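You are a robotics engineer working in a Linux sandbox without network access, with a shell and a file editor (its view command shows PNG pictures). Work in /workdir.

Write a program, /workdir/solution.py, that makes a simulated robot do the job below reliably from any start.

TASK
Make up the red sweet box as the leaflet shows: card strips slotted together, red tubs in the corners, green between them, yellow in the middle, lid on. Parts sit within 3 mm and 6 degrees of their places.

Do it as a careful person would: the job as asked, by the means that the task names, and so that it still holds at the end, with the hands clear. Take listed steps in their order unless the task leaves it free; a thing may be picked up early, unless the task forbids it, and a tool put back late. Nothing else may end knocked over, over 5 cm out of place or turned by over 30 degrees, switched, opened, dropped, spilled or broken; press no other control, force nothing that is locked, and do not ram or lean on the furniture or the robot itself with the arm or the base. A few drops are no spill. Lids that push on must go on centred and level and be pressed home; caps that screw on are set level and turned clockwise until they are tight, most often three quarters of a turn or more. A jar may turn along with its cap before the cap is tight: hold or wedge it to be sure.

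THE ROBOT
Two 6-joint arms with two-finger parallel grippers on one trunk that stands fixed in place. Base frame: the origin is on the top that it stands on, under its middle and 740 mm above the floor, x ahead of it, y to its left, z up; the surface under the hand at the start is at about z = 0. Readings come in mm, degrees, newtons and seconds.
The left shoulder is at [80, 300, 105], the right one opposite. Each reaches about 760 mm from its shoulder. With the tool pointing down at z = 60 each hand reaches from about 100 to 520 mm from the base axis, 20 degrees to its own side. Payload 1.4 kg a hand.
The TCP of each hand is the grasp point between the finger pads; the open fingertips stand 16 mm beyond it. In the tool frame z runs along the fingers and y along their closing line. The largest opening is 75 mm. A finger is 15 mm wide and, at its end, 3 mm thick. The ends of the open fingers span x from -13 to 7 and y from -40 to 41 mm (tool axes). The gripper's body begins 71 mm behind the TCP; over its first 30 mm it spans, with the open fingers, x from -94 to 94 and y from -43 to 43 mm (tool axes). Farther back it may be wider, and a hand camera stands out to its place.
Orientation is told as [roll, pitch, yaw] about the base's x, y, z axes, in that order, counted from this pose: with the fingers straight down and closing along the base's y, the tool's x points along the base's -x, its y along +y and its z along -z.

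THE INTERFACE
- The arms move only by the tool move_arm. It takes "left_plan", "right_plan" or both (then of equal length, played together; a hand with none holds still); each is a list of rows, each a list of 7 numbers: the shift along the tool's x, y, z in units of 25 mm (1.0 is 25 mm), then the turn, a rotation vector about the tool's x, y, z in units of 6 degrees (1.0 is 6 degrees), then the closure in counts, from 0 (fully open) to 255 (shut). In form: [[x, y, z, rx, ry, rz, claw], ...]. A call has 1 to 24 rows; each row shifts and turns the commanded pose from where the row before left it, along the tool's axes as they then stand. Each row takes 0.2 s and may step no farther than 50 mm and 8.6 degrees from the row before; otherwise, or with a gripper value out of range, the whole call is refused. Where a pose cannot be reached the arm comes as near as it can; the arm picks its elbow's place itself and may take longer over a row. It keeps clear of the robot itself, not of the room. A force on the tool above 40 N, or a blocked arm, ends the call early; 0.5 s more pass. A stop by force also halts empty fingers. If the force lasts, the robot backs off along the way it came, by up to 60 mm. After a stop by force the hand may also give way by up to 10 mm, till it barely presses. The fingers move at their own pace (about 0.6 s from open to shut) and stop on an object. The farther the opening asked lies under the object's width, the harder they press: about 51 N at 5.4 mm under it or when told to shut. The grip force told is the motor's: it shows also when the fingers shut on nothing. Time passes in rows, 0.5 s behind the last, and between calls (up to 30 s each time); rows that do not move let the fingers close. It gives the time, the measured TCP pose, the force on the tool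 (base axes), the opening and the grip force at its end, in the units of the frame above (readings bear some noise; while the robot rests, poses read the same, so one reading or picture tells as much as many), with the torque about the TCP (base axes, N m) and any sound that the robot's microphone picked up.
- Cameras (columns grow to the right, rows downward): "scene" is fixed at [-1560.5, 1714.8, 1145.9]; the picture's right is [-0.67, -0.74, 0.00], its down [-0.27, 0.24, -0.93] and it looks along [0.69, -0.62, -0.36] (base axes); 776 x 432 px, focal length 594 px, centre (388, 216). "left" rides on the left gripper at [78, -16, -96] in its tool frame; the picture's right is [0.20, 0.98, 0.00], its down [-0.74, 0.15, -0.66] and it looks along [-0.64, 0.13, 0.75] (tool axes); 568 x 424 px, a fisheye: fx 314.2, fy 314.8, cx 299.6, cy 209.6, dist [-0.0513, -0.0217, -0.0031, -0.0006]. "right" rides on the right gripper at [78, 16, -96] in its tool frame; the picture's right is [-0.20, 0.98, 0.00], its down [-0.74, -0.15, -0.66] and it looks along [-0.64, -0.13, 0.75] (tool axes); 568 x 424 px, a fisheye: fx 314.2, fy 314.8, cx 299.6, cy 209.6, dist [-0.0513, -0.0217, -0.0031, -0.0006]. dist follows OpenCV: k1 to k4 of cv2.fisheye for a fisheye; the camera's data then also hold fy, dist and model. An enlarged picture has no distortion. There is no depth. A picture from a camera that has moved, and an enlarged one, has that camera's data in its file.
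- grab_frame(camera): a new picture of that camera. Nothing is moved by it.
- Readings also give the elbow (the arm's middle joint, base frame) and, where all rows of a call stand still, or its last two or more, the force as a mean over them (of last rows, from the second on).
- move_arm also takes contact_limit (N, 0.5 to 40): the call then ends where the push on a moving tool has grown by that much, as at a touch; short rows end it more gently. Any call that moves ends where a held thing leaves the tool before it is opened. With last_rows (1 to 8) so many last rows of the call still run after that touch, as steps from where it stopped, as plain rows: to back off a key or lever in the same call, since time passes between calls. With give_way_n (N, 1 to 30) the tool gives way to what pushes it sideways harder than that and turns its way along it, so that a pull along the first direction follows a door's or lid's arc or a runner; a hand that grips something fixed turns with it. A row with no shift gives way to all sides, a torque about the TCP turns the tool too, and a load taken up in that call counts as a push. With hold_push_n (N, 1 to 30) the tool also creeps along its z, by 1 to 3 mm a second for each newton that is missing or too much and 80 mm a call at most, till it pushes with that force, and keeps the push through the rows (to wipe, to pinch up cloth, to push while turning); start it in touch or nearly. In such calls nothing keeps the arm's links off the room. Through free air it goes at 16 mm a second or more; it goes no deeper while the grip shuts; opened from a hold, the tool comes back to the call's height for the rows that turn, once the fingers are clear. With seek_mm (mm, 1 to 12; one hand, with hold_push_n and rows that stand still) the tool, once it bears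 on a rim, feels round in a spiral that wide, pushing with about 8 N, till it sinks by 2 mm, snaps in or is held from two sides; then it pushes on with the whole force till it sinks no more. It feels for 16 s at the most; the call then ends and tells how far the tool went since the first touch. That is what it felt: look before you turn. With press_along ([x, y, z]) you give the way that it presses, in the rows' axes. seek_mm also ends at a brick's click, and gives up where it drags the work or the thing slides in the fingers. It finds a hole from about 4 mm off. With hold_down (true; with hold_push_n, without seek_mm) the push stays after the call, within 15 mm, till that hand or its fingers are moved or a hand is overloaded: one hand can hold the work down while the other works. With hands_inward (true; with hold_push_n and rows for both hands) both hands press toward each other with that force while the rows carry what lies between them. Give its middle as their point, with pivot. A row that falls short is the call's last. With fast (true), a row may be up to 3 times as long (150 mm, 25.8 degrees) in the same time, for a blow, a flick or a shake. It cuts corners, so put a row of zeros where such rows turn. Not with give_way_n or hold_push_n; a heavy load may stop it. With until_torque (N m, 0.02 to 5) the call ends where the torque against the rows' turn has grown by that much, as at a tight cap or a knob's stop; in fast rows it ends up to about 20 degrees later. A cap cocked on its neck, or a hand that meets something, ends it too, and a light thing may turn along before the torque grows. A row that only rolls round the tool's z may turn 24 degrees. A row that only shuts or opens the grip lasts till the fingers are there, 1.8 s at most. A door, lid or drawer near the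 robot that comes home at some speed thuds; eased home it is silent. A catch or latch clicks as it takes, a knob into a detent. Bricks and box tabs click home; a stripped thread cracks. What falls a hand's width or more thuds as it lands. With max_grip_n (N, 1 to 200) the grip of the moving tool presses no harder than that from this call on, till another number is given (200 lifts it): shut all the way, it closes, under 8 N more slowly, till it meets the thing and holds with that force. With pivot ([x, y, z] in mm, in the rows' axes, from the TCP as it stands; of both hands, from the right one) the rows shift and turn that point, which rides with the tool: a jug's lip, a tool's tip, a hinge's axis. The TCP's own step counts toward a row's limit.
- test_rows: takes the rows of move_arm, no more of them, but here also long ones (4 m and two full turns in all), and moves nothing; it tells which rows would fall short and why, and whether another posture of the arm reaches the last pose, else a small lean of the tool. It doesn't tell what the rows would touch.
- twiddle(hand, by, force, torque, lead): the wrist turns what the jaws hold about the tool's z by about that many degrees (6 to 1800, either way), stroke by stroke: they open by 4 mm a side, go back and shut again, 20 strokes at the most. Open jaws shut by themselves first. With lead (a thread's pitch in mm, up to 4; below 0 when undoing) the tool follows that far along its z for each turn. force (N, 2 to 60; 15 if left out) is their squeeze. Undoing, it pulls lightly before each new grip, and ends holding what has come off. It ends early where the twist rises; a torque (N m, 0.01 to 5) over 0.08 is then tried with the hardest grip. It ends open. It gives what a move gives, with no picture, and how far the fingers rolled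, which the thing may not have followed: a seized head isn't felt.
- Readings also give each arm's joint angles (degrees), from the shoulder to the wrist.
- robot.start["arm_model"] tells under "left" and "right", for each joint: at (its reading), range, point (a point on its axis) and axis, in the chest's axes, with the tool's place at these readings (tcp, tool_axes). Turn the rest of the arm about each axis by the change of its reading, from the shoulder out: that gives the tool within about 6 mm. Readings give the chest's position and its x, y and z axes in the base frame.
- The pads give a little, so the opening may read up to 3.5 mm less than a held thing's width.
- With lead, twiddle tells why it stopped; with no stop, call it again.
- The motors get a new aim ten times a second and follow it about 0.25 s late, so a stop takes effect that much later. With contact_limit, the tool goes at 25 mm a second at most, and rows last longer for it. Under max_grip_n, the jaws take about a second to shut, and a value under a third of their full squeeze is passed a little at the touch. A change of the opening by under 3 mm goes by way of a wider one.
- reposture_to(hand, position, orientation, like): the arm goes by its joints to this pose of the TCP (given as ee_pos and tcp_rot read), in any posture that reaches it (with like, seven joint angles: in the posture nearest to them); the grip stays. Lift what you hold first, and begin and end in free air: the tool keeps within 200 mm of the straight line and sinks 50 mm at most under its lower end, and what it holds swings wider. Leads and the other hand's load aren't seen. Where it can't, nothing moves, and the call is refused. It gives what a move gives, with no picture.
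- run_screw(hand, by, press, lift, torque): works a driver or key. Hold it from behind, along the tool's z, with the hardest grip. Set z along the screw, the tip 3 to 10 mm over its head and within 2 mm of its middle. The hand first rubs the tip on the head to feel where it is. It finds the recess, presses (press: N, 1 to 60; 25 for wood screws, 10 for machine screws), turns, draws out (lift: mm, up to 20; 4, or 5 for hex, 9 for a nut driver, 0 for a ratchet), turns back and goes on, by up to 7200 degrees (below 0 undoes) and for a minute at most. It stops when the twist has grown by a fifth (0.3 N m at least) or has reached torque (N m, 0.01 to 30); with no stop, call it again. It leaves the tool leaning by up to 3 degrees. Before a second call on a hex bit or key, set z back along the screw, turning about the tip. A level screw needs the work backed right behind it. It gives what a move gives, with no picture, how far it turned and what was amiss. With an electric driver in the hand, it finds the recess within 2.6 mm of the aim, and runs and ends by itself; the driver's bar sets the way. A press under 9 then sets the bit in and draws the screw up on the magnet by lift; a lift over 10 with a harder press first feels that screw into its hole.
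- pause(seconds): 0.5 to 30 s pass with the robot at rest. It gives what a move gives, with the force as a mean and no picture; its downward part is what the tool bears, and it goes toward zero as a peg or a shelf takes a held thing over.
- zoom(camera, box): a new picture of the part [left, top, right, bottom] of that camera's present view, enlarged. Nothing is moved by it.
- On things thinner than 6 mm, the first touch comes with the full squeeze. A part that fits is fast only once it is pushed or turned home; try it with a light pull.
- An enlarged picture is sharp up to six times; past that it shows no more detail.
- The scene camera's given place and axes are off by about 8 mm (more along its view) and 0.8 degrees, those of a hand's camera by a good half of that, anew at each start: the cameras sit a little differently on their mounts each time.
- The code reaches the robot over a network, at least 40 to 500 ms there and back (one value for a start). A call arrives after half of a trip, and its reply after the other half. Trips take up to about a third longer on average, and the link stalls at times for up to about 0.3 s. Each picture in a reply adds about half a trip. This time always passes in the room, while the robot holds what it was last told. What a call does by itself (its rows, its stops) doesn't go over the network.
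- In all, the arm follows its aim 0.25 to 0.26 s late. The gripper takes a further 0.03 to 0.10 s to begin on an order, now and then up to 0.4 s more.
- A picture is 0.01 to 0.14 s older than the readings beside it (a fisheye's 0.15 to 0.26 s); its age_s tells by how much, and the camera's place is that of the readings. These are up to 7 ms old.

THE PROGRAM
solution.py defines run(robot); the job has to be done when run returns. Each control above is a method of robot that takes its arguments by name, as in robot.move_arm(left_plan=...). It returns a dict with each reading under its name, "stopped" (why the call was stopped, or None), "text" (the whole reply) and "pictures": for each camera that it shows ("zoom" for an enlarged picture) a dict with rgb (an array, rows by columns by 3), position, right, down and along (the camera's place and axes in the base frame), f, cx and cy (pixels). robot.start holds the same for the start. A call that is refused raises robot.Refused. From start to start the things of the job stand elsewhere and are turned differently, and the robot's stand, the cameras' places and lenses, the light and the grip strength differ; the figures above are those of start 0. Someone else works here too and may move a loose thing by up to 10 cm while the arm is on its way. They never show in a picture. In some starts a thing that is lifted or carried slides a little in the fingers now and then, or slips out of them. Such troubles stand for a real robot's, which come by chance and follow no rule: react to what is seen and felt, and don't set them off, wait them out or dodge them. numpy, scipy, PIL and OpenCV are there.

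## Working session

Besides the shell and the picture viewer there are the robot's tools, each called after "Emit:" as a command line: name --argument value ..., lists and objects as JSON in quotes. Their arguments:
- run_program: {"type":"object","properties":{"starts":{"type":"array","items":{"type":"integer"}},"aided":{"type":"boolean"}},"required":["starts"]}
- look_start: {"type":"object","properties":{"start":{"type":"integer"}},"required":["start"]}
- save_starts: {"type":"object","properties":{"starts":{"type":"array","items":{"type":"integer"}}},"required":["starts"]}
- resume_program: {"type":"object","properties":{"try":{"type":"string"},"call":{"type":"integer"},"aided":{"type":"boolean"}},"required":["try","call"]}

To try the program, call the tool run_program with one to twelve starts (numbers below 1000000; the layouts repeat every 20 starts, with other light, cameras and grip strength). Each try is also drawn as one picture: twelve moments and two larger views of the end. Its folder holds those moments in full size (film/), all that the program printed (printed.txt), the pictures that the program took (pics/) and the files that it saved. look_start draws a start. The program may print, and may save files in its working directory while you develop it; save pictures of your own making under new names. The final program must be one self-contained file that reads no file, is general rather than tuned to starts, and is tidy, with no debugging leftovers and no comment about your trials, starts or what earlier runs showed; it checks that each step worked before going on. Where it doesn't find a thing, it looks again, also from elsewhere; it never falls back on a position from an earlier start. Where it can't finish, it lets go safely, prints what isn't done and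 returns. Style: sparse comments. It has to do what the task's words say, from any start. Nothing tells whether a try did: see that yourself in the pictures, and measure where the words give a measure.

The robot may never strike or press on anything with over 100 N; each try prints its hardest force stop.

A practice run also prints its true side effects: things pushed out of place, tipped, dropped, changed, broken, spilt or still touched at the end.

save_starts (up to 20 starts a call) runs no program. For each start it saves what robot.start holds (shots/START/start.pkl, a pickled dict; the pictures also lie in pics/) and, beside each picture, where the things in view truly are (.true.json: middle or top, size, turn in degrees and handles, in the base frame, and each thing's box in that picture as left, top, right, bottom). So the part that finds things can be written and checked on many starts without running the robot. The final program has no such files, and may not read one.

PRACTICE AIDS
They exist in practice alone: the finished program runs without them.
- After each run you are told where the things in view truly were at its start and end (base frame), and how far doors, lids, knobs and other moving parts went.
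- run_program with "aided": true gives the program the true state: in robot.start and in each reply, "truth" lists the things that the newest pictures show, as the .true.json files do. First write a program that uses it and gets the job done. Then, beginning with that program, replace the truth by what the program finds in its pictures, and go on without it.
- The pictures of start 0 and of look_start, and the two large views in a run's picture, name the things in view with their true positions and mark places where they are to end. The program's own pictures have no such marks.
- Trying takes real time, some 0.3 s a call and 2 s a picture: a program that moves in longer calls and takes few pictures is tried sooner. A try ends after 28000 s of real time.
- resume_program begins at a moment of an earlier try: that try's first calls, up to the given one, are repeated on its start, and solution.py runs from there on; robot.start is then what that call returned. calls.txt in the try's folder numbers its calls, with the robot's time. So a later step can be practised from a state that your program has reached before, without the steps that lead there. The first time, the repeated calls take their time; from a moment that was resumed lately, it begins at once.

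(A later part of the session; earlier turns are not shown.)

```bash
cd /workdir && cat mode.json && wc -l src/*.py && cat build.sh
```

```text
{"strip":1,"rest":false,"script":"x_dropstrip.py","seed":1,"quiet":1}
  109 src/10_head.py
  137 src/20_models.py
  277 src/30_vision.py
   96 src/35_fallen.py
   53 src/40_kinematics.py
  206 src/50_arm.py
  148 src/60_things.py
  309 src/70_job.py
  277 src/80_steps.py
  168 src/95_debug.py
   48 src/base0.py
 1828 total
#!/bin/bash
# ./build.sh [final]
cd /workdir
python3 - "$1" <<'PY'
import glob,sys
parts=[open(f).read().strip('\n') for f in sorted(glob.glob('src/[1-8][05]_*.py'))]
s='\n\n\n'.join(parts)+'\n'
if sys.argv[1]!='final': s+=open('src/95_debug.py').read()
open('solution.py','w').write(s)
compile(s,'solution.py','exec')
print(len(s.splitlines()),'lines')
PY
```

```bash
cd /workdir && cat src/10_head.py src/20_models.py src/30_vision.py
```

```text
"""Make up the sweet box: strips, tubs and lid, guided by the hand cameras."""
from collections import Counter, namedtuple

import cv2
import numpy as np
from scipy.linalg import block_diag
from scipy.ndimage import gaussian_filter, map_coordinates
from scipy.spatial import ConvexHull
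from scipy.spatial.transform import Rotation

# Part sizes in mm.
FLOOR, RIM, SHOULDER, PITCH = 6.0, 40.0, 22.0, 63.0
STRIP_H, RACK_TOP, RACK_SEATS = 34.0, 42.0, (45.0, 15.0, -15.0, -45.0)
TUB_H, TUB_R, TUB_RING = 54.0, 27.0, 21.13
LID_H, LID_LINE, KNOB_TOP, KNOB_R = 44.0, 83.6, 72.0, 13.7
# Finger cross-sections in the tool frame: z, near x, far x, inner y, outer y.
FINGER = ((16, 7.5, -4.8, 0, 2.8), (-11, 7.6, -27.6, 0.72, 7.6), (-54, 8, -66, 3.5, 25.4))
DOWN = np.diag([-1.0, 1.0, -1.0])
DEG = np.pi / 180


class Trouble(Exception):
    """A step cannot be done."""


class Slipped(Trouble):
    """The load has left the fingers."""


# ---------------------------------------------------------------- geometry

def rot(vector):
    return cv2.Rodrigues(np.asarray(vector, float))[0]


def rotvec(R):
    return Rotation.from_matrix(R).as_rotvec()


def pose(R=None, p=(0, 0, 0)):
    T = np.eye(4)
    T[:3, 3] = p
    if R is not None:
        T[:3, :3] = R
    return T


def shift(x=0.0, y=0.0, z=0.0):
    return pose(p=(x, y, z))


def flat(x, y, yaw=0.0, z=0.0):
    return pose(rot([0, 0, yaw * DEG]), (x, y, z))


def inv(T):
    return pose(T[:3, :3].T, -T[:3, :3].T @ T[:3, 3])


def apply(T, points):
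    return np.asarray(points, float) @ T[:3, :3].T + T[:3, 3]


def nudge(x):
    """Pose from a shift in mm and a turn in degrees."""
    return pose(rot(np.asarray(x[3:6]) * DEG), x[:3])


def gap(A, B):
    """The nudge that takes A to B, in A's axes."""
    D = inv(A) @ B
    return np.r_[D[:3, 3], rotvec(D[:3, :3]) / DEG]


def heading(T):
    return np.arctan2(T[1, 0], T[0, 0]) / DEG


def wrap(angle, period=360):
    return (angle + period / 2) % period - period / 2


def tool(p, yaw=0.0, lean=0.0, roll=0.0):
    """Tool pose: the camera faces along yaw, and lean tips the fingers that way."""
    return pose(Rotation.from_euler("xyz", [roll, -lean, yaw], degrees=True).as_matrix() @ DOWN, p)


def tool_angles(T):
    roll, pitch, yaw = Rotation.from_matrix(T[:3, :3] @ DOWN).as_euler("xyz", degrees=True)
    return np.array([yaw, -pitch, roll])


def unit(v):
    return v / (np.linalg.norm(v, axis=-1, keepdims=True) + 1e-12)


def circle(radius, n, z=0.0):
    a = np.arange(n) * 2 * np.pi / n
    return np.c_[radius * np.cos(a), radius * np.sin(a), np.full(n, z)]


def block(xs, ys, zs):
    return np.array([(x, y, z) for x in xs for y in ys for z in zs], float)


def blur(image, sigma):
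    return cv2.GaussianBlur(image, (0, 0), sigma)


# ---------------------------------------------------------------- part models

class Solid:
    """Convex pieces, each with its tone on top and on the sides, seen by their edges."""
    ridge = False

    def __init__(self, pieces, channel="gold", spacing=4.0, backdrop=0.0):
        self.channel, self.backdrop = channel, backdrop
        self.tones = np.array([tone for _, tone in pieces], float)
        faces, points, tangents = [], [], []
        for corners, _ in pieces:
            planes = np.unique(ConvexHull(corners).equations.round(6) + 0.0, axis=0)
            faces.append(planes)
            on = np.abs(corners @ planes[:, :3].T + planes[:, 3]) < 1e-3
            for a, b in np.argwhere(np.tril(on @ on.T.astype(int) >= 2, -1)):
                edge = corners[b] - corners[a]
                n = int(np.linalg.norm(edge) / spacing)
                points += [corners[a] + edge * (k + 0.5) / n for k in range(n)]
                tangents += [unit(edge)] * n
        most = max(map(len, faces))
        self.planes = np.array([np.vstack([f, np.tile([0, 0, 0, -1], (most - len(f), 1))])
                                for f in faces], np.float32)
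        self.points, self.tangents = np.array(points), np.array(tangents)

    def cast(self, eye, through):
        """How far (1 is the given point) each ray gets, and the tone that it meets."""
        normals = self.planes[..., :3]
        rays = (through - eye).astype(np.float32)
        rate = (normals.reshape(-1, 3) @ rays.T).reshape(*normals.shape[:2], -1) + np.float32(1e-7)
        t = -(normals @ eye + self.planes[..., 3]).astype(np.float32)[..., None] / rate
        entries = np.where(rate < 0, t, -1e9)
        entry = entries.max(1)
        entry[(entry > np.where(rate > 0, t, 1e9).min(1)) | (entry < 0)] = np.inf
        piece, ray = entry.argmin(0), np.arange(len(rays))
        up = np.clip(normals[piece, entries[piece, :, ray].argmax(1), 2], 0, 1)
        tone = self.tones[piece, 0] * up + self.tones[piece, 1] * (1 - up)
        return entry[piece, ray], np.where(np.isfinite(entry[piece, ray]), tone, self.backdrop)

    def marks(self, eye):
        """Edge points in sight: place, direction, the way to the lighter side, contrast."""
        sight = self.points - eye
        across = np.cross(unit(sight), self.tangents)
        keep = np.linalg.norm(across, axis=1) > 0.2
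        keep &= self.cast(eye, self.points)[0] > 1 - 1.0 / np.linalg.norm(sight, axis=1)
        P, D, N = self.points[keep], self.tangents[keep], unit(across[keep])
        step = self.cast(eye, P + 0.4 * N)[1] - self.cast(eye, P - 0.4 * N)[1]
        keep = np.abs(step) > 0.3
        return P[keep], D[keep], (N * np.sign(step)[:, None])[keep], np.abs(step[keep])


class Line:
    """A thin printed line on a flat top."""
    ridge = True

    def __init__(self, points, tangents, channel):
        self.points, self.tangents, self.channel = points, tangents, channel

    def marks(self, eye):
        return self.points, self.tangents, np.cross(self.tangents, [0, 0, 1]), np.ones(len(self.points))


GOLD, DULL = (1.0, 0.6), (0.0, 0.0)


def strip_pieces(slots_up, place=np.eye(4)):
    """A strip along x, with the middle of its top edge at the origin."""
    outlines = [[(-29.45, 0), (-29.45, 30), (-26.95, 34), (26.95, 34), (29.45, 30), (29.45, 0)]]
    for s in (-1, 1):
        outlines.append([(s * x, z) for x, z in ((29.45, 0), (33.55, 0), (33.55, 17), (29.45, 17))])
        outlines.append([(s * x, z) for x, z in ((33.55, 0), (89.9, 0), (91.9, 4), (91.9, 30),
                                                 (89.9, 34), (36.05, 34), (33.55, 30))])
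    return [(apply(place, [(x, y, z - STRIP_H if slots_up else -z) for x, z in outline
                           for y in (-1.5, 1.5)]), GOLD) for outline in outlines]


def box_pieces():
    pieces = [(block((-93, 93), (-93, 93), (0, FLOOR)), DULL)]
    wall = ((92.8, 0), (104, 0), (104, 21.3), (92.8, 21.3))
    neck = ((92.8, 21.3), (98.2, 21.3), (98.2, 34.5), (95.2, RIM), (92.8, RIM))
    rib = ((1.85, FLOOR), (5.9, FLOOR), (5.9, 35), (4.9, 35), (1.85, 28.7))
    for side in range(4):
        turn = flat(0, 0, 90 * side)
        for outline, tone in ((wall, DULL), (neck, GOLD)):
            pieces.append((apply(turn, [(r, s * r, z) for r, z in outline for s in (-1, 1)]), tone))
        for y in (-PITCH / 2, PITCH / 2):
            for s in (-1, 1):
                corners = [(x, y + s * w, z) for w, z in rib for x in (87.8, 92.8)]
                pieces.append((apply(turn, corners), (0.8, 0.6)))
    return pieces


def rack_pieces(strips):
    """The rack with the strips that it holds, given as {seat: slots up}."""
    wood = (0.45, 0.25)
    pieces = [(block((-99.6, 99.6), (-61.8, 61.8), (0, 8)), wood)]
    for x in (-66, 66):
        for y0, y1 in ((-58.5, -47), (-43, -17), (-13, 13), (17, 43), (47, 58.5)):
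            pieces.append((block((x - 8, x + 8), (y0, y1), (8, 20)), wood))
    for seat, slots_up in strips.items():
        pieces += strip_pieces(slots_up, shift(y=seat, z=RACK_TOP))
    return pieces


def finger_hulls(opening, sections=FINGER):
    def corners(side, z, near, far, inner, outer):
        return [(x, side * (opening / 2 + y), z)
                for x, y in ((near, inner), (near, outer), (far, inner), (far, inner + 1))]
    return [np.array(corners(side, *low) + corners(side, *high), float)
            for side in (-1, 1) for low, high in zip(sections, sections[1:])]


def gripper_hulls(opening):
    return finger_hulls(opening, FINGER + ((-75, 9, -90, 2, 27),)) + [block((-94, -25), (-75, 75), (-140, -58))]


def tub_hull(top):
    return apply(top, np.vstack([circle(TUB_R, 16), circle(TUB_R, 16, -15), circle(TUB_R - 2, 16, -TUB_H)]))


def ring_model(colour, top=(0, 0, 0), n=64):
    return Line(circle(TUB_RING, n) + top, np.cross([0, 0, 1], circle(1, n)), colour + " ring")


def lid_hulls():
    """The opaque parts of the lid; short pieces follow the fisheye's bend."""
    walls = [apply(flat(0, 0, 90 * side), hull) for side in range(4) for y in range(-105, 105, 30)
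             for hull in (block((80, 104), (y, y + 30), (LID_H - 3, LID_H)), block((98, 104), (y, y + 30), (0, LID_H)))]
    return walls + [np.vstack([circle(18, 12, LID_H), circle(14, 12, KNOB_TOP)])]


def lid_model():
    along = np.linspace(-0.96, 0.96, 44) * LID_LINE
    turns = [flat(0, 0, 90 * side) for side in range(4)]
    points = np.vstack([apply(T, block([LID_LINE], along, [LID_H])) for T in turns])
    return Line(points, np.repeat([T[:3, 1] for T in turns], len(along), 0), "lid line")


# ---------------------------------------------------------------- vision

class View:
    """One picture of a hand camera; all poses here are in the camera's frame."""

    def __init__(self, picture, gains=None):
        rgb = picture["rgb"].astype(np.float32)
        self.dist = picture.get("dist")
        self.focal = np.array([picture["f"], picture.get("fy", picture["f"])])
        self.centre = np.array([picture["cx"], picture["cy"]]) - (0.5 if self.dist is None else 0)
        self.size = np.array(rgb.shape[1::-1])
        self.scale = float(np.clip(self.focal[0] / 600, 1, 2.5))
        high, low = rgb.max(2), rgb.min(2)
        grey = rgb[(low > 0.6 * high) & (high > 50) & (high < 245)]
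        if gains is None:
            tint = np.median(grey, axis=0) if len(grey) > 2000 else np.ones(3)
            gains = (tint.mean() / tint).astype(np.float32)
        self.gains, self.rgb = gains, rgb * gains
        lit = cv2.dilate((blur(high, 2) > 6).astype(np.uint8), np.ones((5, 5)))
        self.lens = cv2.erode(lit, np.ones((17, 17))) if self.dist is not None else np.ones_like(lit)
        self.channels = {}

    def project(self, points):
        xy, z = points[..., :2], points[..., 2:]
        if self.dist is None:
            return self.centre + self.focal * xy / np.maximum(z, 1e-3)
        r = np.linalg.norm(xy, axis=-1, keepdims=True) + 1e-9
        angle = np.arctan2(r, z)
        bend = 1 + sum(k * np.minimum(angle, 1.3) ** (2 * n + 2) for n, k in enumerate(self.dist))
        return self.centre + self.focal * xy * angle * bend / r

    def sample(self, image, pixels, outside=0.0, order=1):
        return map_coordinates(image, [pixels[..., 1], pixels[..., 0]], order=order, cval=outside)

    def clear_of(self, hulls):
        """Mask of the pixels that none of these convex bodies covers."""
        covered = np.zeros_like(self.lens)
        for corners in hulls:
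            points = np.vstack([corners, ((corners[:, None] + corners[None]) / 2).reshape(-1, 3)])
            points = points[points[:, 2] > 5]
            if len(points) > 3:
                pixels = np.clip(self.project(points), -3000, 3000).round().astype(np.int32)
                cv2.fillConvexPoly(covered, cv2.convexHull(pixels), 1)
        grow = 2 * int(3 * self.scale) + 1
        return self.lens & (1 - cv2.dilate(covered, np.ones((grow, grow))))

    def channel(self, name):
        if name not in self.channels:
            r, g, b = np.moveaxis(self.rgb, 2, 0)
            high = self.rgb.max(2)
            ramp = lambda value, start: np.clip((value / (high + 15) - start) / 0.15, 0, 1)
            recipes = {
                "gold": lambda: np.minimum(r, g) - b,
                "dark": lambda: -np.minimum(high, 140),
                "lid line": lambda: g - b,
                "red ring": lambda: g, "green ring": lambda: r, "yellow ring": lambda: -g,
                "red": lambda: ramp(r - 1.2 * g, 0.1) * np.clip((r - 60) / 30, 0, 1),
                "green": lambda: ramp(g - r, 0.15),
                "yellow": lambda: ramp(np.minimum(r, 1.2 * g) - b - 2 * np.maximum(g - r, 0), 0.33),
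            }
            self.channels[name] = blur(recipes[name]().astype(np.float32), 0.7 * self.scale)
        return self.channels[name]

    def from_above(self, image, clear, world, corner, size, z, step):
        """The image laid onto the level plane at height z; rows run along y."""
        x, y = np.meshgrid(corner[0] + step * np.arange(size[0]), corner[1] + step * np.arange(size[1]))
        pixels = self.project(apply(world, np.dstack([x, y, np.full(x.shape, z)]))).astype(np.float32)
        seen = cv2.remap(clear, pixels, None, cv2.INTER_NEAREST).astype(np.float32)
        return cv2.remap(image, pixels, None, cv2.INTER_LINEAR) * seen, seen


class Fit:
    """Models drawn onto a picture, from pose T with covariance prior (mm, degrees).

    Each layer is a model with the mask of where it may be looked for.
    """

    def __init__(self, view, layers, T, prior, reach):
        self.view, self.T = view, T
        self.share, self.count, self.info = 0.0, 0, np.zeros((6, 6))
        layers = [(model, np.where(clear > 0, view.channel(model.channel), np.nan)) for model, clear in layers]
        stiffness, eye = np.linalg.inv(prior), None
        radii = [max(reach * 0.68 ** k, 1.5) for k in range(int(np.log(max(reach, 1.5) / 1.5) / 0.385) + 3)]
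        for radius in radii:
            if eye is None or np.linalg.norm(inv(self.T)[:3, 3] - eye) > 3:
                eye = inv(self.T)[:3, 3]
                marks = [model.marks(eye) for model, _ in layers]
            finds = [self.search(image, model.ridge, *mark, radius * view.scale)
                     for (model, image), mark in zip(layers, marks)]
            points, pixels, normals, contrast, found = map(np.concatenate, zip(*finds))
            if found.sum() < 8:
                return
            for _ in range(3):
                miss = lambda P: ((view.project(apply(P, points)) - pixels) * normals).sum(1) / view.scale
                error = miss(self.T)
                J = np.stack([(miss(self.T @ step) - error) / 0.01 for step in NUDGES], 1)
                noise = max(radius / 3, 0.5)
                weight = found * np.minimum(contrast / 0.6, 1) ** 2 / (noise ** 2 + error ** 2) / 2
                self.info = J.T @ (J * weight[:, None])
                pull = J.T @ (weight * error) + stiffness @ gap(T, self.T)
                self.T = self.T @ nudge(-np.linalg.solve(self.info + stiffness, pull))
        strong = contrast > 0.42
        self.points, self.hit = points[strong], (found & (np.abs(error) < 1.0))[strong]
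        self.count = int(self.hit.sum())
        self.share = self.count / max(len(self.hit), 1)

    def search(self, image, ridge, points, tangents, lighter, contrast, radius):
        """For each mark in sight, the best edge or line across it."""
        view = self.view
        pixels = view.project(apply(self.T, points))
        keep = np.isfinite(view.sample(image, pixels, np.nan))
        points, tangents, lighter, pixels = points[keep], tangents[keep], lighter[keep], pixels[keep]
        along = unit(view.project(apply(self.T, points + 0.1 * tangents)) - pixels)
        normals = along[:, ::-1] * [-1, 1]
        normals *= np.sign(((view.project(apply(self.T, points + 0.1 * lighter)) - pixels) * normals)
                           .sum(1, keepdims=True))
        step, half = 0.5 * view.scale, 5 if ridge else 2
        n = int(radius / step) + 1
        offsets = np.arange(-n - half, n + half + 1) * step
        line = pixels[:, None] + offsets[:, None] * normals[:, None]
        values = np.mean([view.sample(image, line + k * view.scale * along[:, None], np.nan)
                          for k in (-1, 0, 1)], axis=0)
        before, after = values[:, :-2 * half], values[:, 2 * half:]
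        if ridge:
            response = values[:, half:-half] - (before + after) / 2
            gate = values[:, half:-half] - np.maximum(before, after)
        else:
            response = gate = after - before
        seen = np.isfinite(response[:, n])
        response, offsets = np.nan_to_num(response), offsets[half:-half]
        middle = response[:, 1:-1]
        peaks = (middle >= response[:, :-2]) & (middle > response[:, 2:]) & (np.nan_to_num(gate[:, 1:-1]) > 7)
        merit = peaks * np.minimum(middle, 60) * np.exp(-0.5 * (offsets[1:-1] / radius) ** 2)
        best, row = merit.argmax(1) + 1, np.arange(len(points))
        a, b, c = (response[row, best + k] for k in (-1, 0, 1))
        at = offsets[best] + step * np.clip(0.5 * (a - c) / np.minimum(a - 2 * b + c, -1e-6), -1, 1)
        result = points, pixels + at[:, None] * normals, normals, contrast[keep], merit.max(1) > 0
        return [part[seen] for part in result]

    def good(self, share=0.7, count=60):
        return self.share >= share and self.count >= count

    def merit(self):
        return self.count * self.share ** 2


NUDGES = [nudge(0.01 * axis) for axis in np.eye(6)]


def spread(*sigmas):
    return np.diag(np.square(np.array(sigmas, float)))


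def peaks_of(score, count, apart):
    """The highest separate peaks of a map, as (score, column, row)."""
    score, found = score.copy(), []
    for _ in range(count):
        _, best, _, (column, row) = cv2.minMaxLoc(score)
        found.append((best, column, row))
        cv2.circle(score, (column, row), apart, float(score.min()), -1)
    return found


TABLE_CORNER, TABLE_SIZE = np.array([20.0, -850.0]), np.array([660, 1450])


def level_guesses(view, clear, world, colour, z, pattern, yaws, count=3):
    """Places (x, y, yaw) on the table where a colour follows pattern(x, y), best first."""
    step = 4.0
    image, seen = view.from_above(blur(view.channel(colour), 1.5), clear, world, TABLE_CORNER,
                                  (TABLE_SIZE / step).astype(int), z, step)
    image = blur(image - 0.25 * seen, 1.0)
    x, y = np.meshgrid(*[np.arange(-42, 43) * step] * 2)
    scores = []
    for yaw in yaws:
        c, s = np.cos(yaw * DEG), np.sin(yaw * DEG)
        kernel = pattern(c * x + s * y, c * y - s * x).astype(np.float32)
        scores.append(cv2.filter2D(image, -1, kernel / np.maximum(kernel, 0).sum(),
                                   borderType=cv2.BORDER_CONSTANT))
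    which = np.argmax(scores, axis=0)
    return [(*(TABLE_CORNER + step * np.array([column, row])), yaws[which[row, column]])
            for score, column, row in peaks_of(np.max(scores, axis=0), count, 5) if score > 0.08]


def band(r, low, high):
    return (r >= low) & (r <= high)


def box_pattern(x, y):
    r = np.maximum(np.abs(x), np.abs(y))
    return band(r, 88, 102) - 0.4 * band(r, 62, 78) - 0.25 * band(r, 112, 124)


def cross_pattern(x, y):
    """The green tubs of the filled box."""
    x, y = np.abs(x), np.abs(y)
    arms = np.hypot(np.maximum(x, y) - PITCH, np.minimum(x, y)) < TUB_R
    return arms - 0.2 * (~arms & (np.maximum(x, y) < 95))


def lid_pattern(x, y):
    r = np.maximum(np.abs(x), np.abs(y))
    return band(r, 82, 104) - 0.3 * band(r, 25, 65) - 0.2 * band(r, 118, 134)


def rack_pattern(seats):
    def pattern(x, y):
        off = np.min([np.abs(y - seat) for seat in seats], axis=0)
        inside = (np.abs(x) < 92) & (off < 7)
        around = ((np.abs(x) > 102) | (off > 25)) & (np.abs(x) < 125) & (off < 45)
        return inside - 0.7 * around * inside.sum() / around.sum()
    return pattern


def ring_fit(view, colour, T, prior, reach):
    """A tub's top, found by its printed ring; None if that does not show."""
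    fit = Fit(view, [(RINGS[colour], view.hand)], T, prior, reach)
    return fit if fit.good(0.6, 22) else None


def tint(view, colour, fit):
    """How well the cap around a ring has this colour, from 0 to 1."""
    return view.sample(view.channel(colour), view.project(apply(fit.T, fit.points[fit.hit] * 1.13))).mean()


def find_tubs(view, world):
    """The upright tubs in a picture, as (colour, fit); world is the base frame's pose."""
    step, z, clear, tubs = 1.5, 59.0, view.hand, []
    eye = inv(world)[:3, 3]
    corner, size = eye[:2] - 330, (440, 440)
    r = np.hypot(*np.meshgrid(*[np.arange(-20, 21) * step] * 2))
    disc, ring = band(r, 0, 26).astype(np.float32), np.exp(-0.5 * ((r - TUB_RING) / 1.5) ** 2).astype(np.float32)
    for colour in RINGS:
        lines = view.from_above(view.channel(colour + " ring"), clear, world, corner, size, z, step)[0]
        lines = np.clip((lines - cv2.morphologyEx(lines, cv2.MORPH_OPEN, np.ones((5, 5)))) / 25, 0, 1)
        fill = view.from_above(view.channel(colour), clear, world, corner, size, z, step)[0]
        score = cv2.filter2D(lines, -1, ring / ring.sum()) * cv2.filter2D(fill, -1, disc / disc.sum())
        for value, column, row in peaks_of(score, 7, 16):
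            if value > 0.02:
                T = world @ shift(*(corner + step * np.array([column, row])), z)
                fit = ring_fit(view, colour, T, spread(8, 8, 8, 1.5, 1.5, 0.1), 6)
                if fit and tint(view, colour, fit) > 0.35:
                    if all(np.linalg.norm(fit.T[:3, 3] - other.T[:3, 3]) > 30 for _, other in tubs):
                        tubs.append((colour, fit))
    return tubs


def fit_fingers(view, opening, T):
    """The tool's true pose, from the outline of the fingers."""
    model = Solid([(hull, (1, 1)) for hull in finger_hulls(opening)], "dark", 2.0)
    keep = model.points[:, 2] > -48
    model.points, model.tangents = model.points[keep], model.tangents[keep]
    points, _, inward, _ = model.marks(inv(T)[:3, 3])
    image = blur(view.channel("dark"), 1.5)
    offsets = block(*[np.arange(-14, 15, 2.0)] * 2, np.arange(-21, 22, 3.0))
    tone = lambda side: view.sample(image, view.project(apply(T, points + side * inward) + offsets[:, None]), -140)
    inner = tone(1.2)
    score = np.minimum(inner - tone(-1.2), 25).mean(1) - 0.3 * inner.std(1)
    fits = [Fit(view, [(model, view.lens)], shift(*offset) @ T, spread(8, 8, 8, 0.4, 0.4, 0.4), 5)
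            for offset in offsets[np.argsort(-score)[:3]]]
    return max(fits, key=Fit.merit)


LID = lid_model()
RINGS = {colour: ring_model(colour) for colour in ("red", "green", "yellow")}


def slot_dip(view, strip):
    """How much darker a strip's top edge is at the slots; negative where it does not show."""
    dips = []
    for side in (-1, 1):
        pixels = view.project(apply(strip, block(side * np.arange(16, 48, 0.5), (-0.7, 0, 0.7), [0])))
        gold = view.sample(view.channel("gold"), pixels).reshape(-1, 3).max(1)
        beside = min(np.median(gold[:16]), np.median(gold[-16:]))
        if view.sample(view.hand, pixels, order=0).all() and beside > 40:
            dips.append(max(1 - gold[20:44].min() / beside, 0))
    return max(dips, default=-1)
```

```bash
cd /workdir && cat src/35_fallen.py src/40_kinematics.py src/50_arm.py
```

```text
# ---------------------------------------------------------------- fallen parts

COLOUR_BINS = (30, 26, 12)
OUTLINE = -1


def colour_codes(view):
    """Each pixel's bin by two colour ratios and its brightness."""
    r, g, b = np.log(np.moveaxis(blur(view.rgb, 1.2), 2, 0) + 4)
    light = np.maximum(r, g)
    bins = (r - g + 1.2) / 0.11, (g - b + 0.5) / 0.11, (light - np.percentile(light[view.lens > 0], 75) + 2.3) / 0.25
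    return np.ravel_multi_index([part.astype(int) for part in bins], COLOUR_BINS, mode="clip")


def colour_shares(codes, weights=None):
    counts = np.bincount(codes, weights, np.prod(COLOUR_BINS)).reshape(COLOUR_BINS).astype(float)
    return gaussian_filter(counts, (0.8, 0.8, 1.2), mode="nearest").ravel() / (counts.sum() + 1e-9)


def tub_patches():
    """Rings of patches about a tub's middle; the kinds are cap, print, contents and outline."""
    half, outward = TUB_H / 2, circle(1, 18)
    sides = [(circle(radius, 18, half - depth), outward, area, kind) for radius, depth, area, kind in
             ((27, 3, 66, 0), (27, 11, 66, 0), (25, 18, 87, 2), (25, 29, 87, 2), (25, 40, 87, 2), (25, 50, 87, 2),
              (27, 0, 150, OUTLINE), (27, 14, 150, OUTLINE), (25, TUB_H, 150, OUTLINE))]
    ends = [(circle(radius, n, side * half), [0, 0, side], area, kind) for radius, n, side, area, kind in
            ((25, 18, 1, 43, 0), (17, 12, 1, 83, 1), (8, 6, 1, 87, 1), (21, 12, -1, 108, 2), (9, 6, -1, 110, 2),
             (27, 18, 1, 150, OUTLINE), (TUB_RING, 18, 1, 300, OUTLINE), (25, 18, -1, 150, OUTLINE))]
    return sides + ends


class Looks:
    """The colours of one kind of part, learnt where its pose is known, to find it in any other pose.

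    Its surface is given as groups of patches: places, normals, area of each, kind of colouring.
    """

    def __init__(self, groups):
        self.points = np.vstack([group[0] for group in groups])
        self.normals = np.vstack([np.broadcast_to(group[1], group[0].shape) for group in groups])
        self.areas, self.kinds = np.repeat([group[2:] for group in groups], [len(group[0]) for group in groups], 0).T
        self.samples = []

    def seen(self, view, poses):
        """For each pose and patch, the pixel and the solid angle that it fills."""
        turns = poses[:, :3, :3].transpose(0, 2, 1)
        points = self.points @ turns + poses[:, None, :3, 3]
        far = np.linalg.norm(points, axis=2)
        facing = np.maximum(-((self.normals @ turns) * points).sum(2), 0) / far
        columns, rows = np.moveaxis(np.clip(view.project(points).round(), 0, view.size - 1).astype(int), 2, 0)
        return (rows, columns), self.areas * facing / far ** 2

    def learn(self, view, T, clear):
        pixels, fill = self.seen(view, T[None])
        self.samples.append((colour_codes(view)[pixels][0], (fill * clear[pixels])[0]))

    def evidence(self, view, clear, regions):
        """For each kind, how much it speaks for a pixel; what is usual in a region counts for nothing there."""
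        codes, (learnt, weights) = colour_codes(view), map(np.array, zip(*self.samples))
        own = np.array([colour_shares(learnt[:, self.kinds == kind].ravel(), weights[:, self.kinds == kind].ravel())[codes]
                        for kind in range(self.kinds.max() + 1)]) + 1e-5
        usual, nearby = colour_shares(codes[clear > 0])[codes] + 1e-4, np.zeros(codes.shape)
        for region in regions:
            nearby = np.where(region & clear, colour_shares(codes[(region & clear) > 0])[codes], nearby)
        odds = np.minimum(own / usual, np.maximum(own / (nearby + 1e-4), 1))
        slopes = np.linalg.norm(np.gradient(np.log(blur(view.rgb, 1.0) + 20), axis=(0, 1)), axis=(0, 3))
        edges = blur(np.minimum(slopes / 0.12, 1), 1.2)
        return np.array([*np.clip(np.log(odds), -1.5, 2.5), 5 * (edges - blur(edges, 6))]) * clear

    def locate(self, sights, low, high):
        """The likeliest pose with its middle between two corners, and its score.

        Sights are (view, world, evidence). Many random poses climb, and the poorer ones drop out.
        """
        def scores(poses):
            total = 0
            for view, world, evidence in sights:
                pixels, fill = self.seen(view, world @ poses)
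                total += (fill * evidence[(self.kinds, *pixels)]).sum(1) * np.sum(apply(world, (low + high) / 2) ** 2)
            return total / 2500 / len(sights)

        rng = np.random.default_rng(0)
        spots = rng.uniform(low, high, (60000, 3))
        hints = sum(view.sample(blur(evidence[:OUTLINE].max(0), 6), view.project(apply(world, spots)))
                    for view, world, evidence in sights)
        best = np.tile(np.eye(4), (6000, 1, 1))
        best[:, :3, 3], best[:, :3, :3] = spots[np.argsort(-hints)[:6000]], Rotation.random(6000, rng).as_matrix()
        best = best[np.argsort(-scores(best))]
        for size, count in zip((8, 7, 6, 5, 4, 4, 3, 3, 2, 2, 1, 1), (256, 200, 128, 96, 64, 48, 32, 32, 16, 16, 8, 8)):
            poses = np.repeat(best[:count], 12, 0)
            steps = rng.normal(0, size, (len(poses), 6)) * (np.arange(len(poses)) % 12 > 0)[:, None]
            poses[:, :3, 3] = np.clip(poses[:, :3, 3] + 0.7 * steps[:, :3], low, high)
            poses[:, :3, :3] = poses[:, :3, :3] @ Rotation.from_rotvec(2 * DEG * steps[:, 3:]).as_matrix()
            total = scores(poses).reshape(count, 12)
            best = poses[12 * np.arange(count) + total.argmax(1)][np.argsort(-total.max(1))]
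        return best[0], total.max()
# ---------------------------------------------------------------- kinematics

def angle_about(axis, u, v):
    return np.arctan2(axis @ np.cross(u, v), u @ v - (axis @ u) * (axis @ v)) / DEG


class Chain:
    """An arm's joints (degrees): a swivel, three parallel hinges and a crossed wrist pair."""

    def __init__(self, start, hand):
        model = start["arm_model"][hand]
        real = np.linalg.norm(model["axis"], axis=1) > 0.5
        chest = pose(np.array(start["chest axes"]).T, start["chest position"])
        self.at, self.range = np.array(model["at"])[real], np.array(model["range"])[real]
        self.points = apply(chest, np.array(model["point"])[real])
        self.axes = unit(np.array(model["axis"])[real] @ chest[:3, :3].T)
        u, _, v = np.linalg.svd(np.array(model["tool_axes"]).T)
        self.home = chest @ pose(u @ v, model["tcp"])
        self.wrist = self.points[5] + self.axes[5] * ((self.points[4] - self.points[5]) @ self.axes[5])

    def turn(self, joint, angle):
        R = rot(self.axes[joint] * angle * DEG)
        return pose(R, self.points[joint] - R @ self.points[joint])

    def forward(self, q):
        T = self.home
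        for joint in range(5, -1, -1):
            T = self.turn(joint, q[joint] - self.at[joint]) @ T
        return T

    def inverse(self, T):
        """Joint angles for a pose; the elbow comes out negative where it is too far away."""
        a, p = self.axes, self.points
        moved = T @ inv(self.home)
        swivel = angle_about(a[0], self.wrist - p[0], apply(moved, self.wrist) - p[0])
        moved = self.turn(0, -swivel) @ moved
        last = moved[:3, :3] @ a[5]
        tilt = np.sign(a[1] @ np.cross(a[4], a[5])) * (np.arcsin(a[1] @ last) - np.arcsin(a[1] @ a[5])) / DEG
        pitch = angle_about(a[1], self.turn(4, tilt)[:3, :3] @ a[5], last)
        R = rot(a[1] * pitch * DEG)
        reach = apply(moved, self.wrist) + R @ (p[3] - self.wrist) - p[1]
        upper, fore = p[2] - p[1], p[3] - p[2]
        cosine = (reach @ reach - upper @ upper - fore @ fore) / 2 / np.sqrt((upper @ upper) * (fore @ fore))
        bend = np.arccos(max(cosine, -1)) / DEG if cosine < 1 else 100 * (1 - cosine)
        elbow = bend - angle_about(a[1], upper, fore)
        shoulder = angle_about(a[1], apply(self.turn(2, elbow), p[3]) - p[1], reach)
        roll = angle_about(a[5], a[4], (R @ self.turn(4, tilt)[:3, :3]).T @ moved[:3, :3] @ a[4])
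        return self.at + [swivel, shoulder, elbow, pitch - shoulder - elbow, tilt, roll]

    def room(self, q):
        """Degrees left to the nearest joint limit; a stretched elbow counts as one."""
        left = np.minimum(q - self.range[:, 0], self.range[:, 1] - q)
        return min(left.min(), (q[2] - 12) / 3)
class Filter:
    """Kalman filter for the arms' errors and the places of box, rack and lid."""

    def __init__(self):
        self.x, self.P = np.zeros(0), np.zeros((0, 0))

    def add(self, sigmas):
        part = np.arange(len(sigmas)) + len(self.x)
        self.x, self.P = np.r_[self.x, np.zeros(len(part))], block_diag(self.P, spread(*sigmas))
        return part

    def loosen(self, part, sigmas, keep=1.0):
        """Let a part drift by sigmas, remembering the share keep of it."""
        self.x[part] *= keep
        self.P[part] *= keep
        self.P[:, part] *= keep
        self.P[part, part] += np.square(sigmas)

    @staticmethod
    def linear(predict, x):
        T = predict(x)
        return T, np.stack([gap(T, predict(x + step)) / 0.01 for step in 0.01 * np.eye(len(x))], 1)

    def expect(self, predict):
        T, H = self.linear(predict, self.x)
        return T, H @ self.P @ H.T

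    def correct(self, predict, fit, roughness, limit=np.inf):
        """Take in a fit, unless its surprise is over the limit."""
        noise = np.linalg.inv(fit.info + 1e-3 * np.eye(6)) + spread(0.2, 0.2, 0.25, 0.08, 0.08, 0.06) * roughness ** 2
        x = self.x
        for _ in range(2):
            T, H = self.linear(predict, x)
            miss = gap(T, fit.T) + H @ (x - self.x)
            weight = np.linalg.inv(H @ self.P @ H.T + noise)
            gain = self.P @ H.T @ weight
            x = self.x + gain @ miss
        if miss @ weight @ miss > limit:
            return False
        P = self.P - gain @ H @ self.P
        self.x, self.P = x, (P + P.T) / 2
        return True


# ---------------------------------------------------------------- arms

# Degrees by which friction makes each joint trail its aim.
TRAIL = np.array([0.27, 0.62, 0.42, 0.42, 0.55, 0.38])
# Part of the tool's error that holds only near the present posture.
SLACK = np.array([0.7, 0.7, 0.5, 0.17, 0.17, 0.2])
FINGERTIPS = block([0], (-25, 25), [16])


class Arm:
    """An arm that moves to true poses, as far as the filter knows its errors."""

    def __init__(self, robot, hand, estimate):
        self.robot, self.hand, self.estimate = robot, hand, estimate
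        self.side = 1 if hand == "left" else -1
        self.chain = Chain(robot.start, hand)
        self.base = self.chain.points[0]
        self.offsets, self.slopes = estimate.add([2.5] * 6), estimate.add([0.015] * 6)
        self.footing, self.tip = estimate.add([3, 1, 1]), estimate.add([2, 2, 2, 0.4, 0.4, 0.4])
        self.slack = estimate.add(SLACK)
        self.note(robot.start)
        self.aim, self.q_seen, self.claw, self.gains = self.read, self.q, 0.0, None
        self.mount = inv(camera_pose(robot.start["pictures"][hand])) @ self.read
        self.load = None

    def note(self, reply):
        roll, pitch, yaw = reply[self.hand + "_tcp_rot"]
        self.read = tool(reply[self.hand + "_ee_pos"], yaw, -pitch, roll)
        self.q = self.chain.inverse(self.read)
        self.opening = reply[self.hand + "_opening"]

    def fading(self, q):
        return np.exp(-np.linalg.norm(q - self.q_seen) / 40)

    def pose_at(self, q, x):
        bent = q - self.chain.at
        bent[3] = bent[1:4].sum()
        rise, about_x, about_y = x[self.footing]
        footing = shift(*self.base) @ nudge([0, 0, rise, about_x, about_y, 0]) @ shift(*-self.base)
        return (footing @ self.chain.forward(q + x[self.offsets] + x[self.slopes] * bent)
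                @ nudge(x[self.tip] + self.fading(q) * x[self.slack]))

    def where(self):
        return self.pose_at(self.q, self.estimate.x)

    def world(self):
        """The base frame as the camera sees it."""
        return self.mount @ inv(self.where())

    def joints(self, T, rounds=3):
        q = self.chain.inverse(T)
        for _ in range(rounds):
            q = np.clip(q, self.chain.range[:, 0] - 10, self.chain.range[:, 1] + 10)
            q = self.chain.inverse(T @ inv(self.pose_at(q, self.estimate.x)) @ self.chain.forward(q))
        return q

    def eased(self, T):
        """Joints for T, with the fingers tipped outward as far as the limits need."""
        across = unit(np.cross(T[:3, 3] - self.base, [0, 0, 1]))
        for lean in np.r_[0:8, 8:36:2]:
            q = self.joints(pose(rot(across * lean * DEG) @ T[:3, :3], T[:3, 3]))
            if self.chain.room(q) > 1:
                return q
        raise Trouble(f"the {self.hand} arm does not reach {T[:3, 3].round()}")

    def send(self, rows, **options):
        reply = self.robot.move_arm(**{self.hand + "_plan": [[*map(float, row), self.claw] for row in rows]},
                                    **options)
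        self.note(reply)
        done = not reply["stopped"] and not any("reach" in key for key in reply)
        if not done:
            self.aim = self.read
        if self.load and (self.opening < self.load.widths[0] or "left the tool" in str(reply["stopped"])):
            load, self.load = self.load, None
            raise Slipped(f"the {load.name} has slipped from the fingers")
        return done

    def play(self, path, free=True):
        """Follow joint angles, one row each, with the aim led ahead of the friction."""
        path, rows = [self.q, *path], []
        for k in range(1, len(path)):
            way = path[k] - path[max(k - 4, 0)]
            lead = TRAIL * np.sign(way) * np.clip(np.abs(way) / 0.05 - 1, 0, 1)
            step = gap(self.aim, self.chain.forward(path[k] + lead))
            n = int(max(np.linalg.norm(step[:3]) / 45, np.linalg.norm(step[3:]) / 8)) + 1
            for part in range(n):
                row = gap(self.aim, self.chain.forward(path[k] + lead)) / (n - part)
                self.aim = self.aim @ nudge(row)
                rows.append(row / [25, 25, 25, 6, 6, 6])
        rows.append(np.zeros(6))
        if not all(self.send(rows[k:k + 24]) for k in range(0, len(rows), 24)):
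            return False
        if free:
            miss = np.clip(path[-1] - self.q, -0.6, 0.6)
            self.aim = self.chain.forward(self.chain.inverse(self.aim) - 0.35 * miss)
        return True

    def straight(self, A, B, step):
        turn = gap(A, B)[3:]
        n = int(max(np.linalg.norm(B[:3, 3] - A[:3, 3]) / step, np.linalg.norm(turn) / 5)) + 1
        return [self.eased(pose(A[:3, :3] @ rot(turn * DEG * s), A[:3, 3] + s * (B[:3, 3] - A[:3, 3])))
                for s in np.arange(1, n + 1) / n]

    def line(self, T, step=8.0, free=True):
        return self.play(self.straight(self.where(), T, step), free)

    def relax(self):
        self.play([self.q], free=False)

    def rise(self, height, step=8.0):
        return self.line(shift(z=height) @ self.where(), step)

    def travel(self, T, height, overhang):
        """Up to the height, across by the joints but drawn back by any overhang, and down to T."""
        start = self.where()
        up, over = (shift(z=max(height - P[2, 3], 0)) @ P for P in (start, T))
        path = self.straight(start, up, 12) if up[2, 3] - start[2, 3] > 2 else []
        first, last = self.eased(up), self.eased(over)
        allowed = [overhang(self, P) for P in (up, over)]
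        n = int(max(np.linalg.norm(over[:3, 3] - up[:3, 3]) / 28, np.abs(last - first).max() / 5)) + 2
        for s in np.arange(1, n + 1) / n:
            s -= 0.5 * np.sin(2 * np.pi * s) / (2 * np.pi)
            P = self.pose_at(first + s * (last - first), self.estimate.x)
            P[2, 3] = up[2, 3] + s * (over[2, 3] - up[2, 3])
            P[0, 3] -= max(overhang(self, P) - np.interp(s, (0, 1), allowed), 0)
            path.append(self.eased(P))
        if over[2, 3] - T[2, 3] > 2:
            path += self.straight(over, T, 10)
        if not self.play(path):
            raise Trouble(f"the {self.hand} arm was stopped on its way")
        self.note(self.robot.pause(seconds=0.5))

    def off(self, T, points):
        """How far these points of the tool are from their places at T; height counts half."""
        return np.linalg.norm((apply(self.where(), points) - apply(T, points)) * [1, 1, 0.5], axis=1).max()

    def settle(self, T, points=FINGERTIPS, within=1.0, tries=6):
        for _ in range(tries):
            if self.off(T, points) < within:
                return True
            self.line(T)
        return self.off(T, points) < 2 * within

    def grip(self, opening, force=200):
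        self.claw = float(np.clip(255 * (1 - opening / 75), 0, 255))
        self.send(np.zeros((3, 6)), max_grip_n=force)

    def view(self, box=None):
        """A new picture, with the mask of what the hand and its load leave in sight."""
        if box is None:
            picture = self.robot.grab_frame(camera=self.hand)["pictures"][self.hand]
        else:
            picture = self.robot.zoom(camera=self.hand, box=list(box))["pictures"]["zoom"]
        view = View(picture, self.gains if box is not None else None)
        self.gains = view.gains
        view.hand = view.clear_of([apply(self.mount, hull) for hull in gripper_hulls(self.opening)])
        return view


def camera_pose(picture):
    u, _, v = np.linalg.svd(np.array([picture["right"], picture["down"], picture["along"]]).T)
    return pose(u @ v, picture["position"])
```

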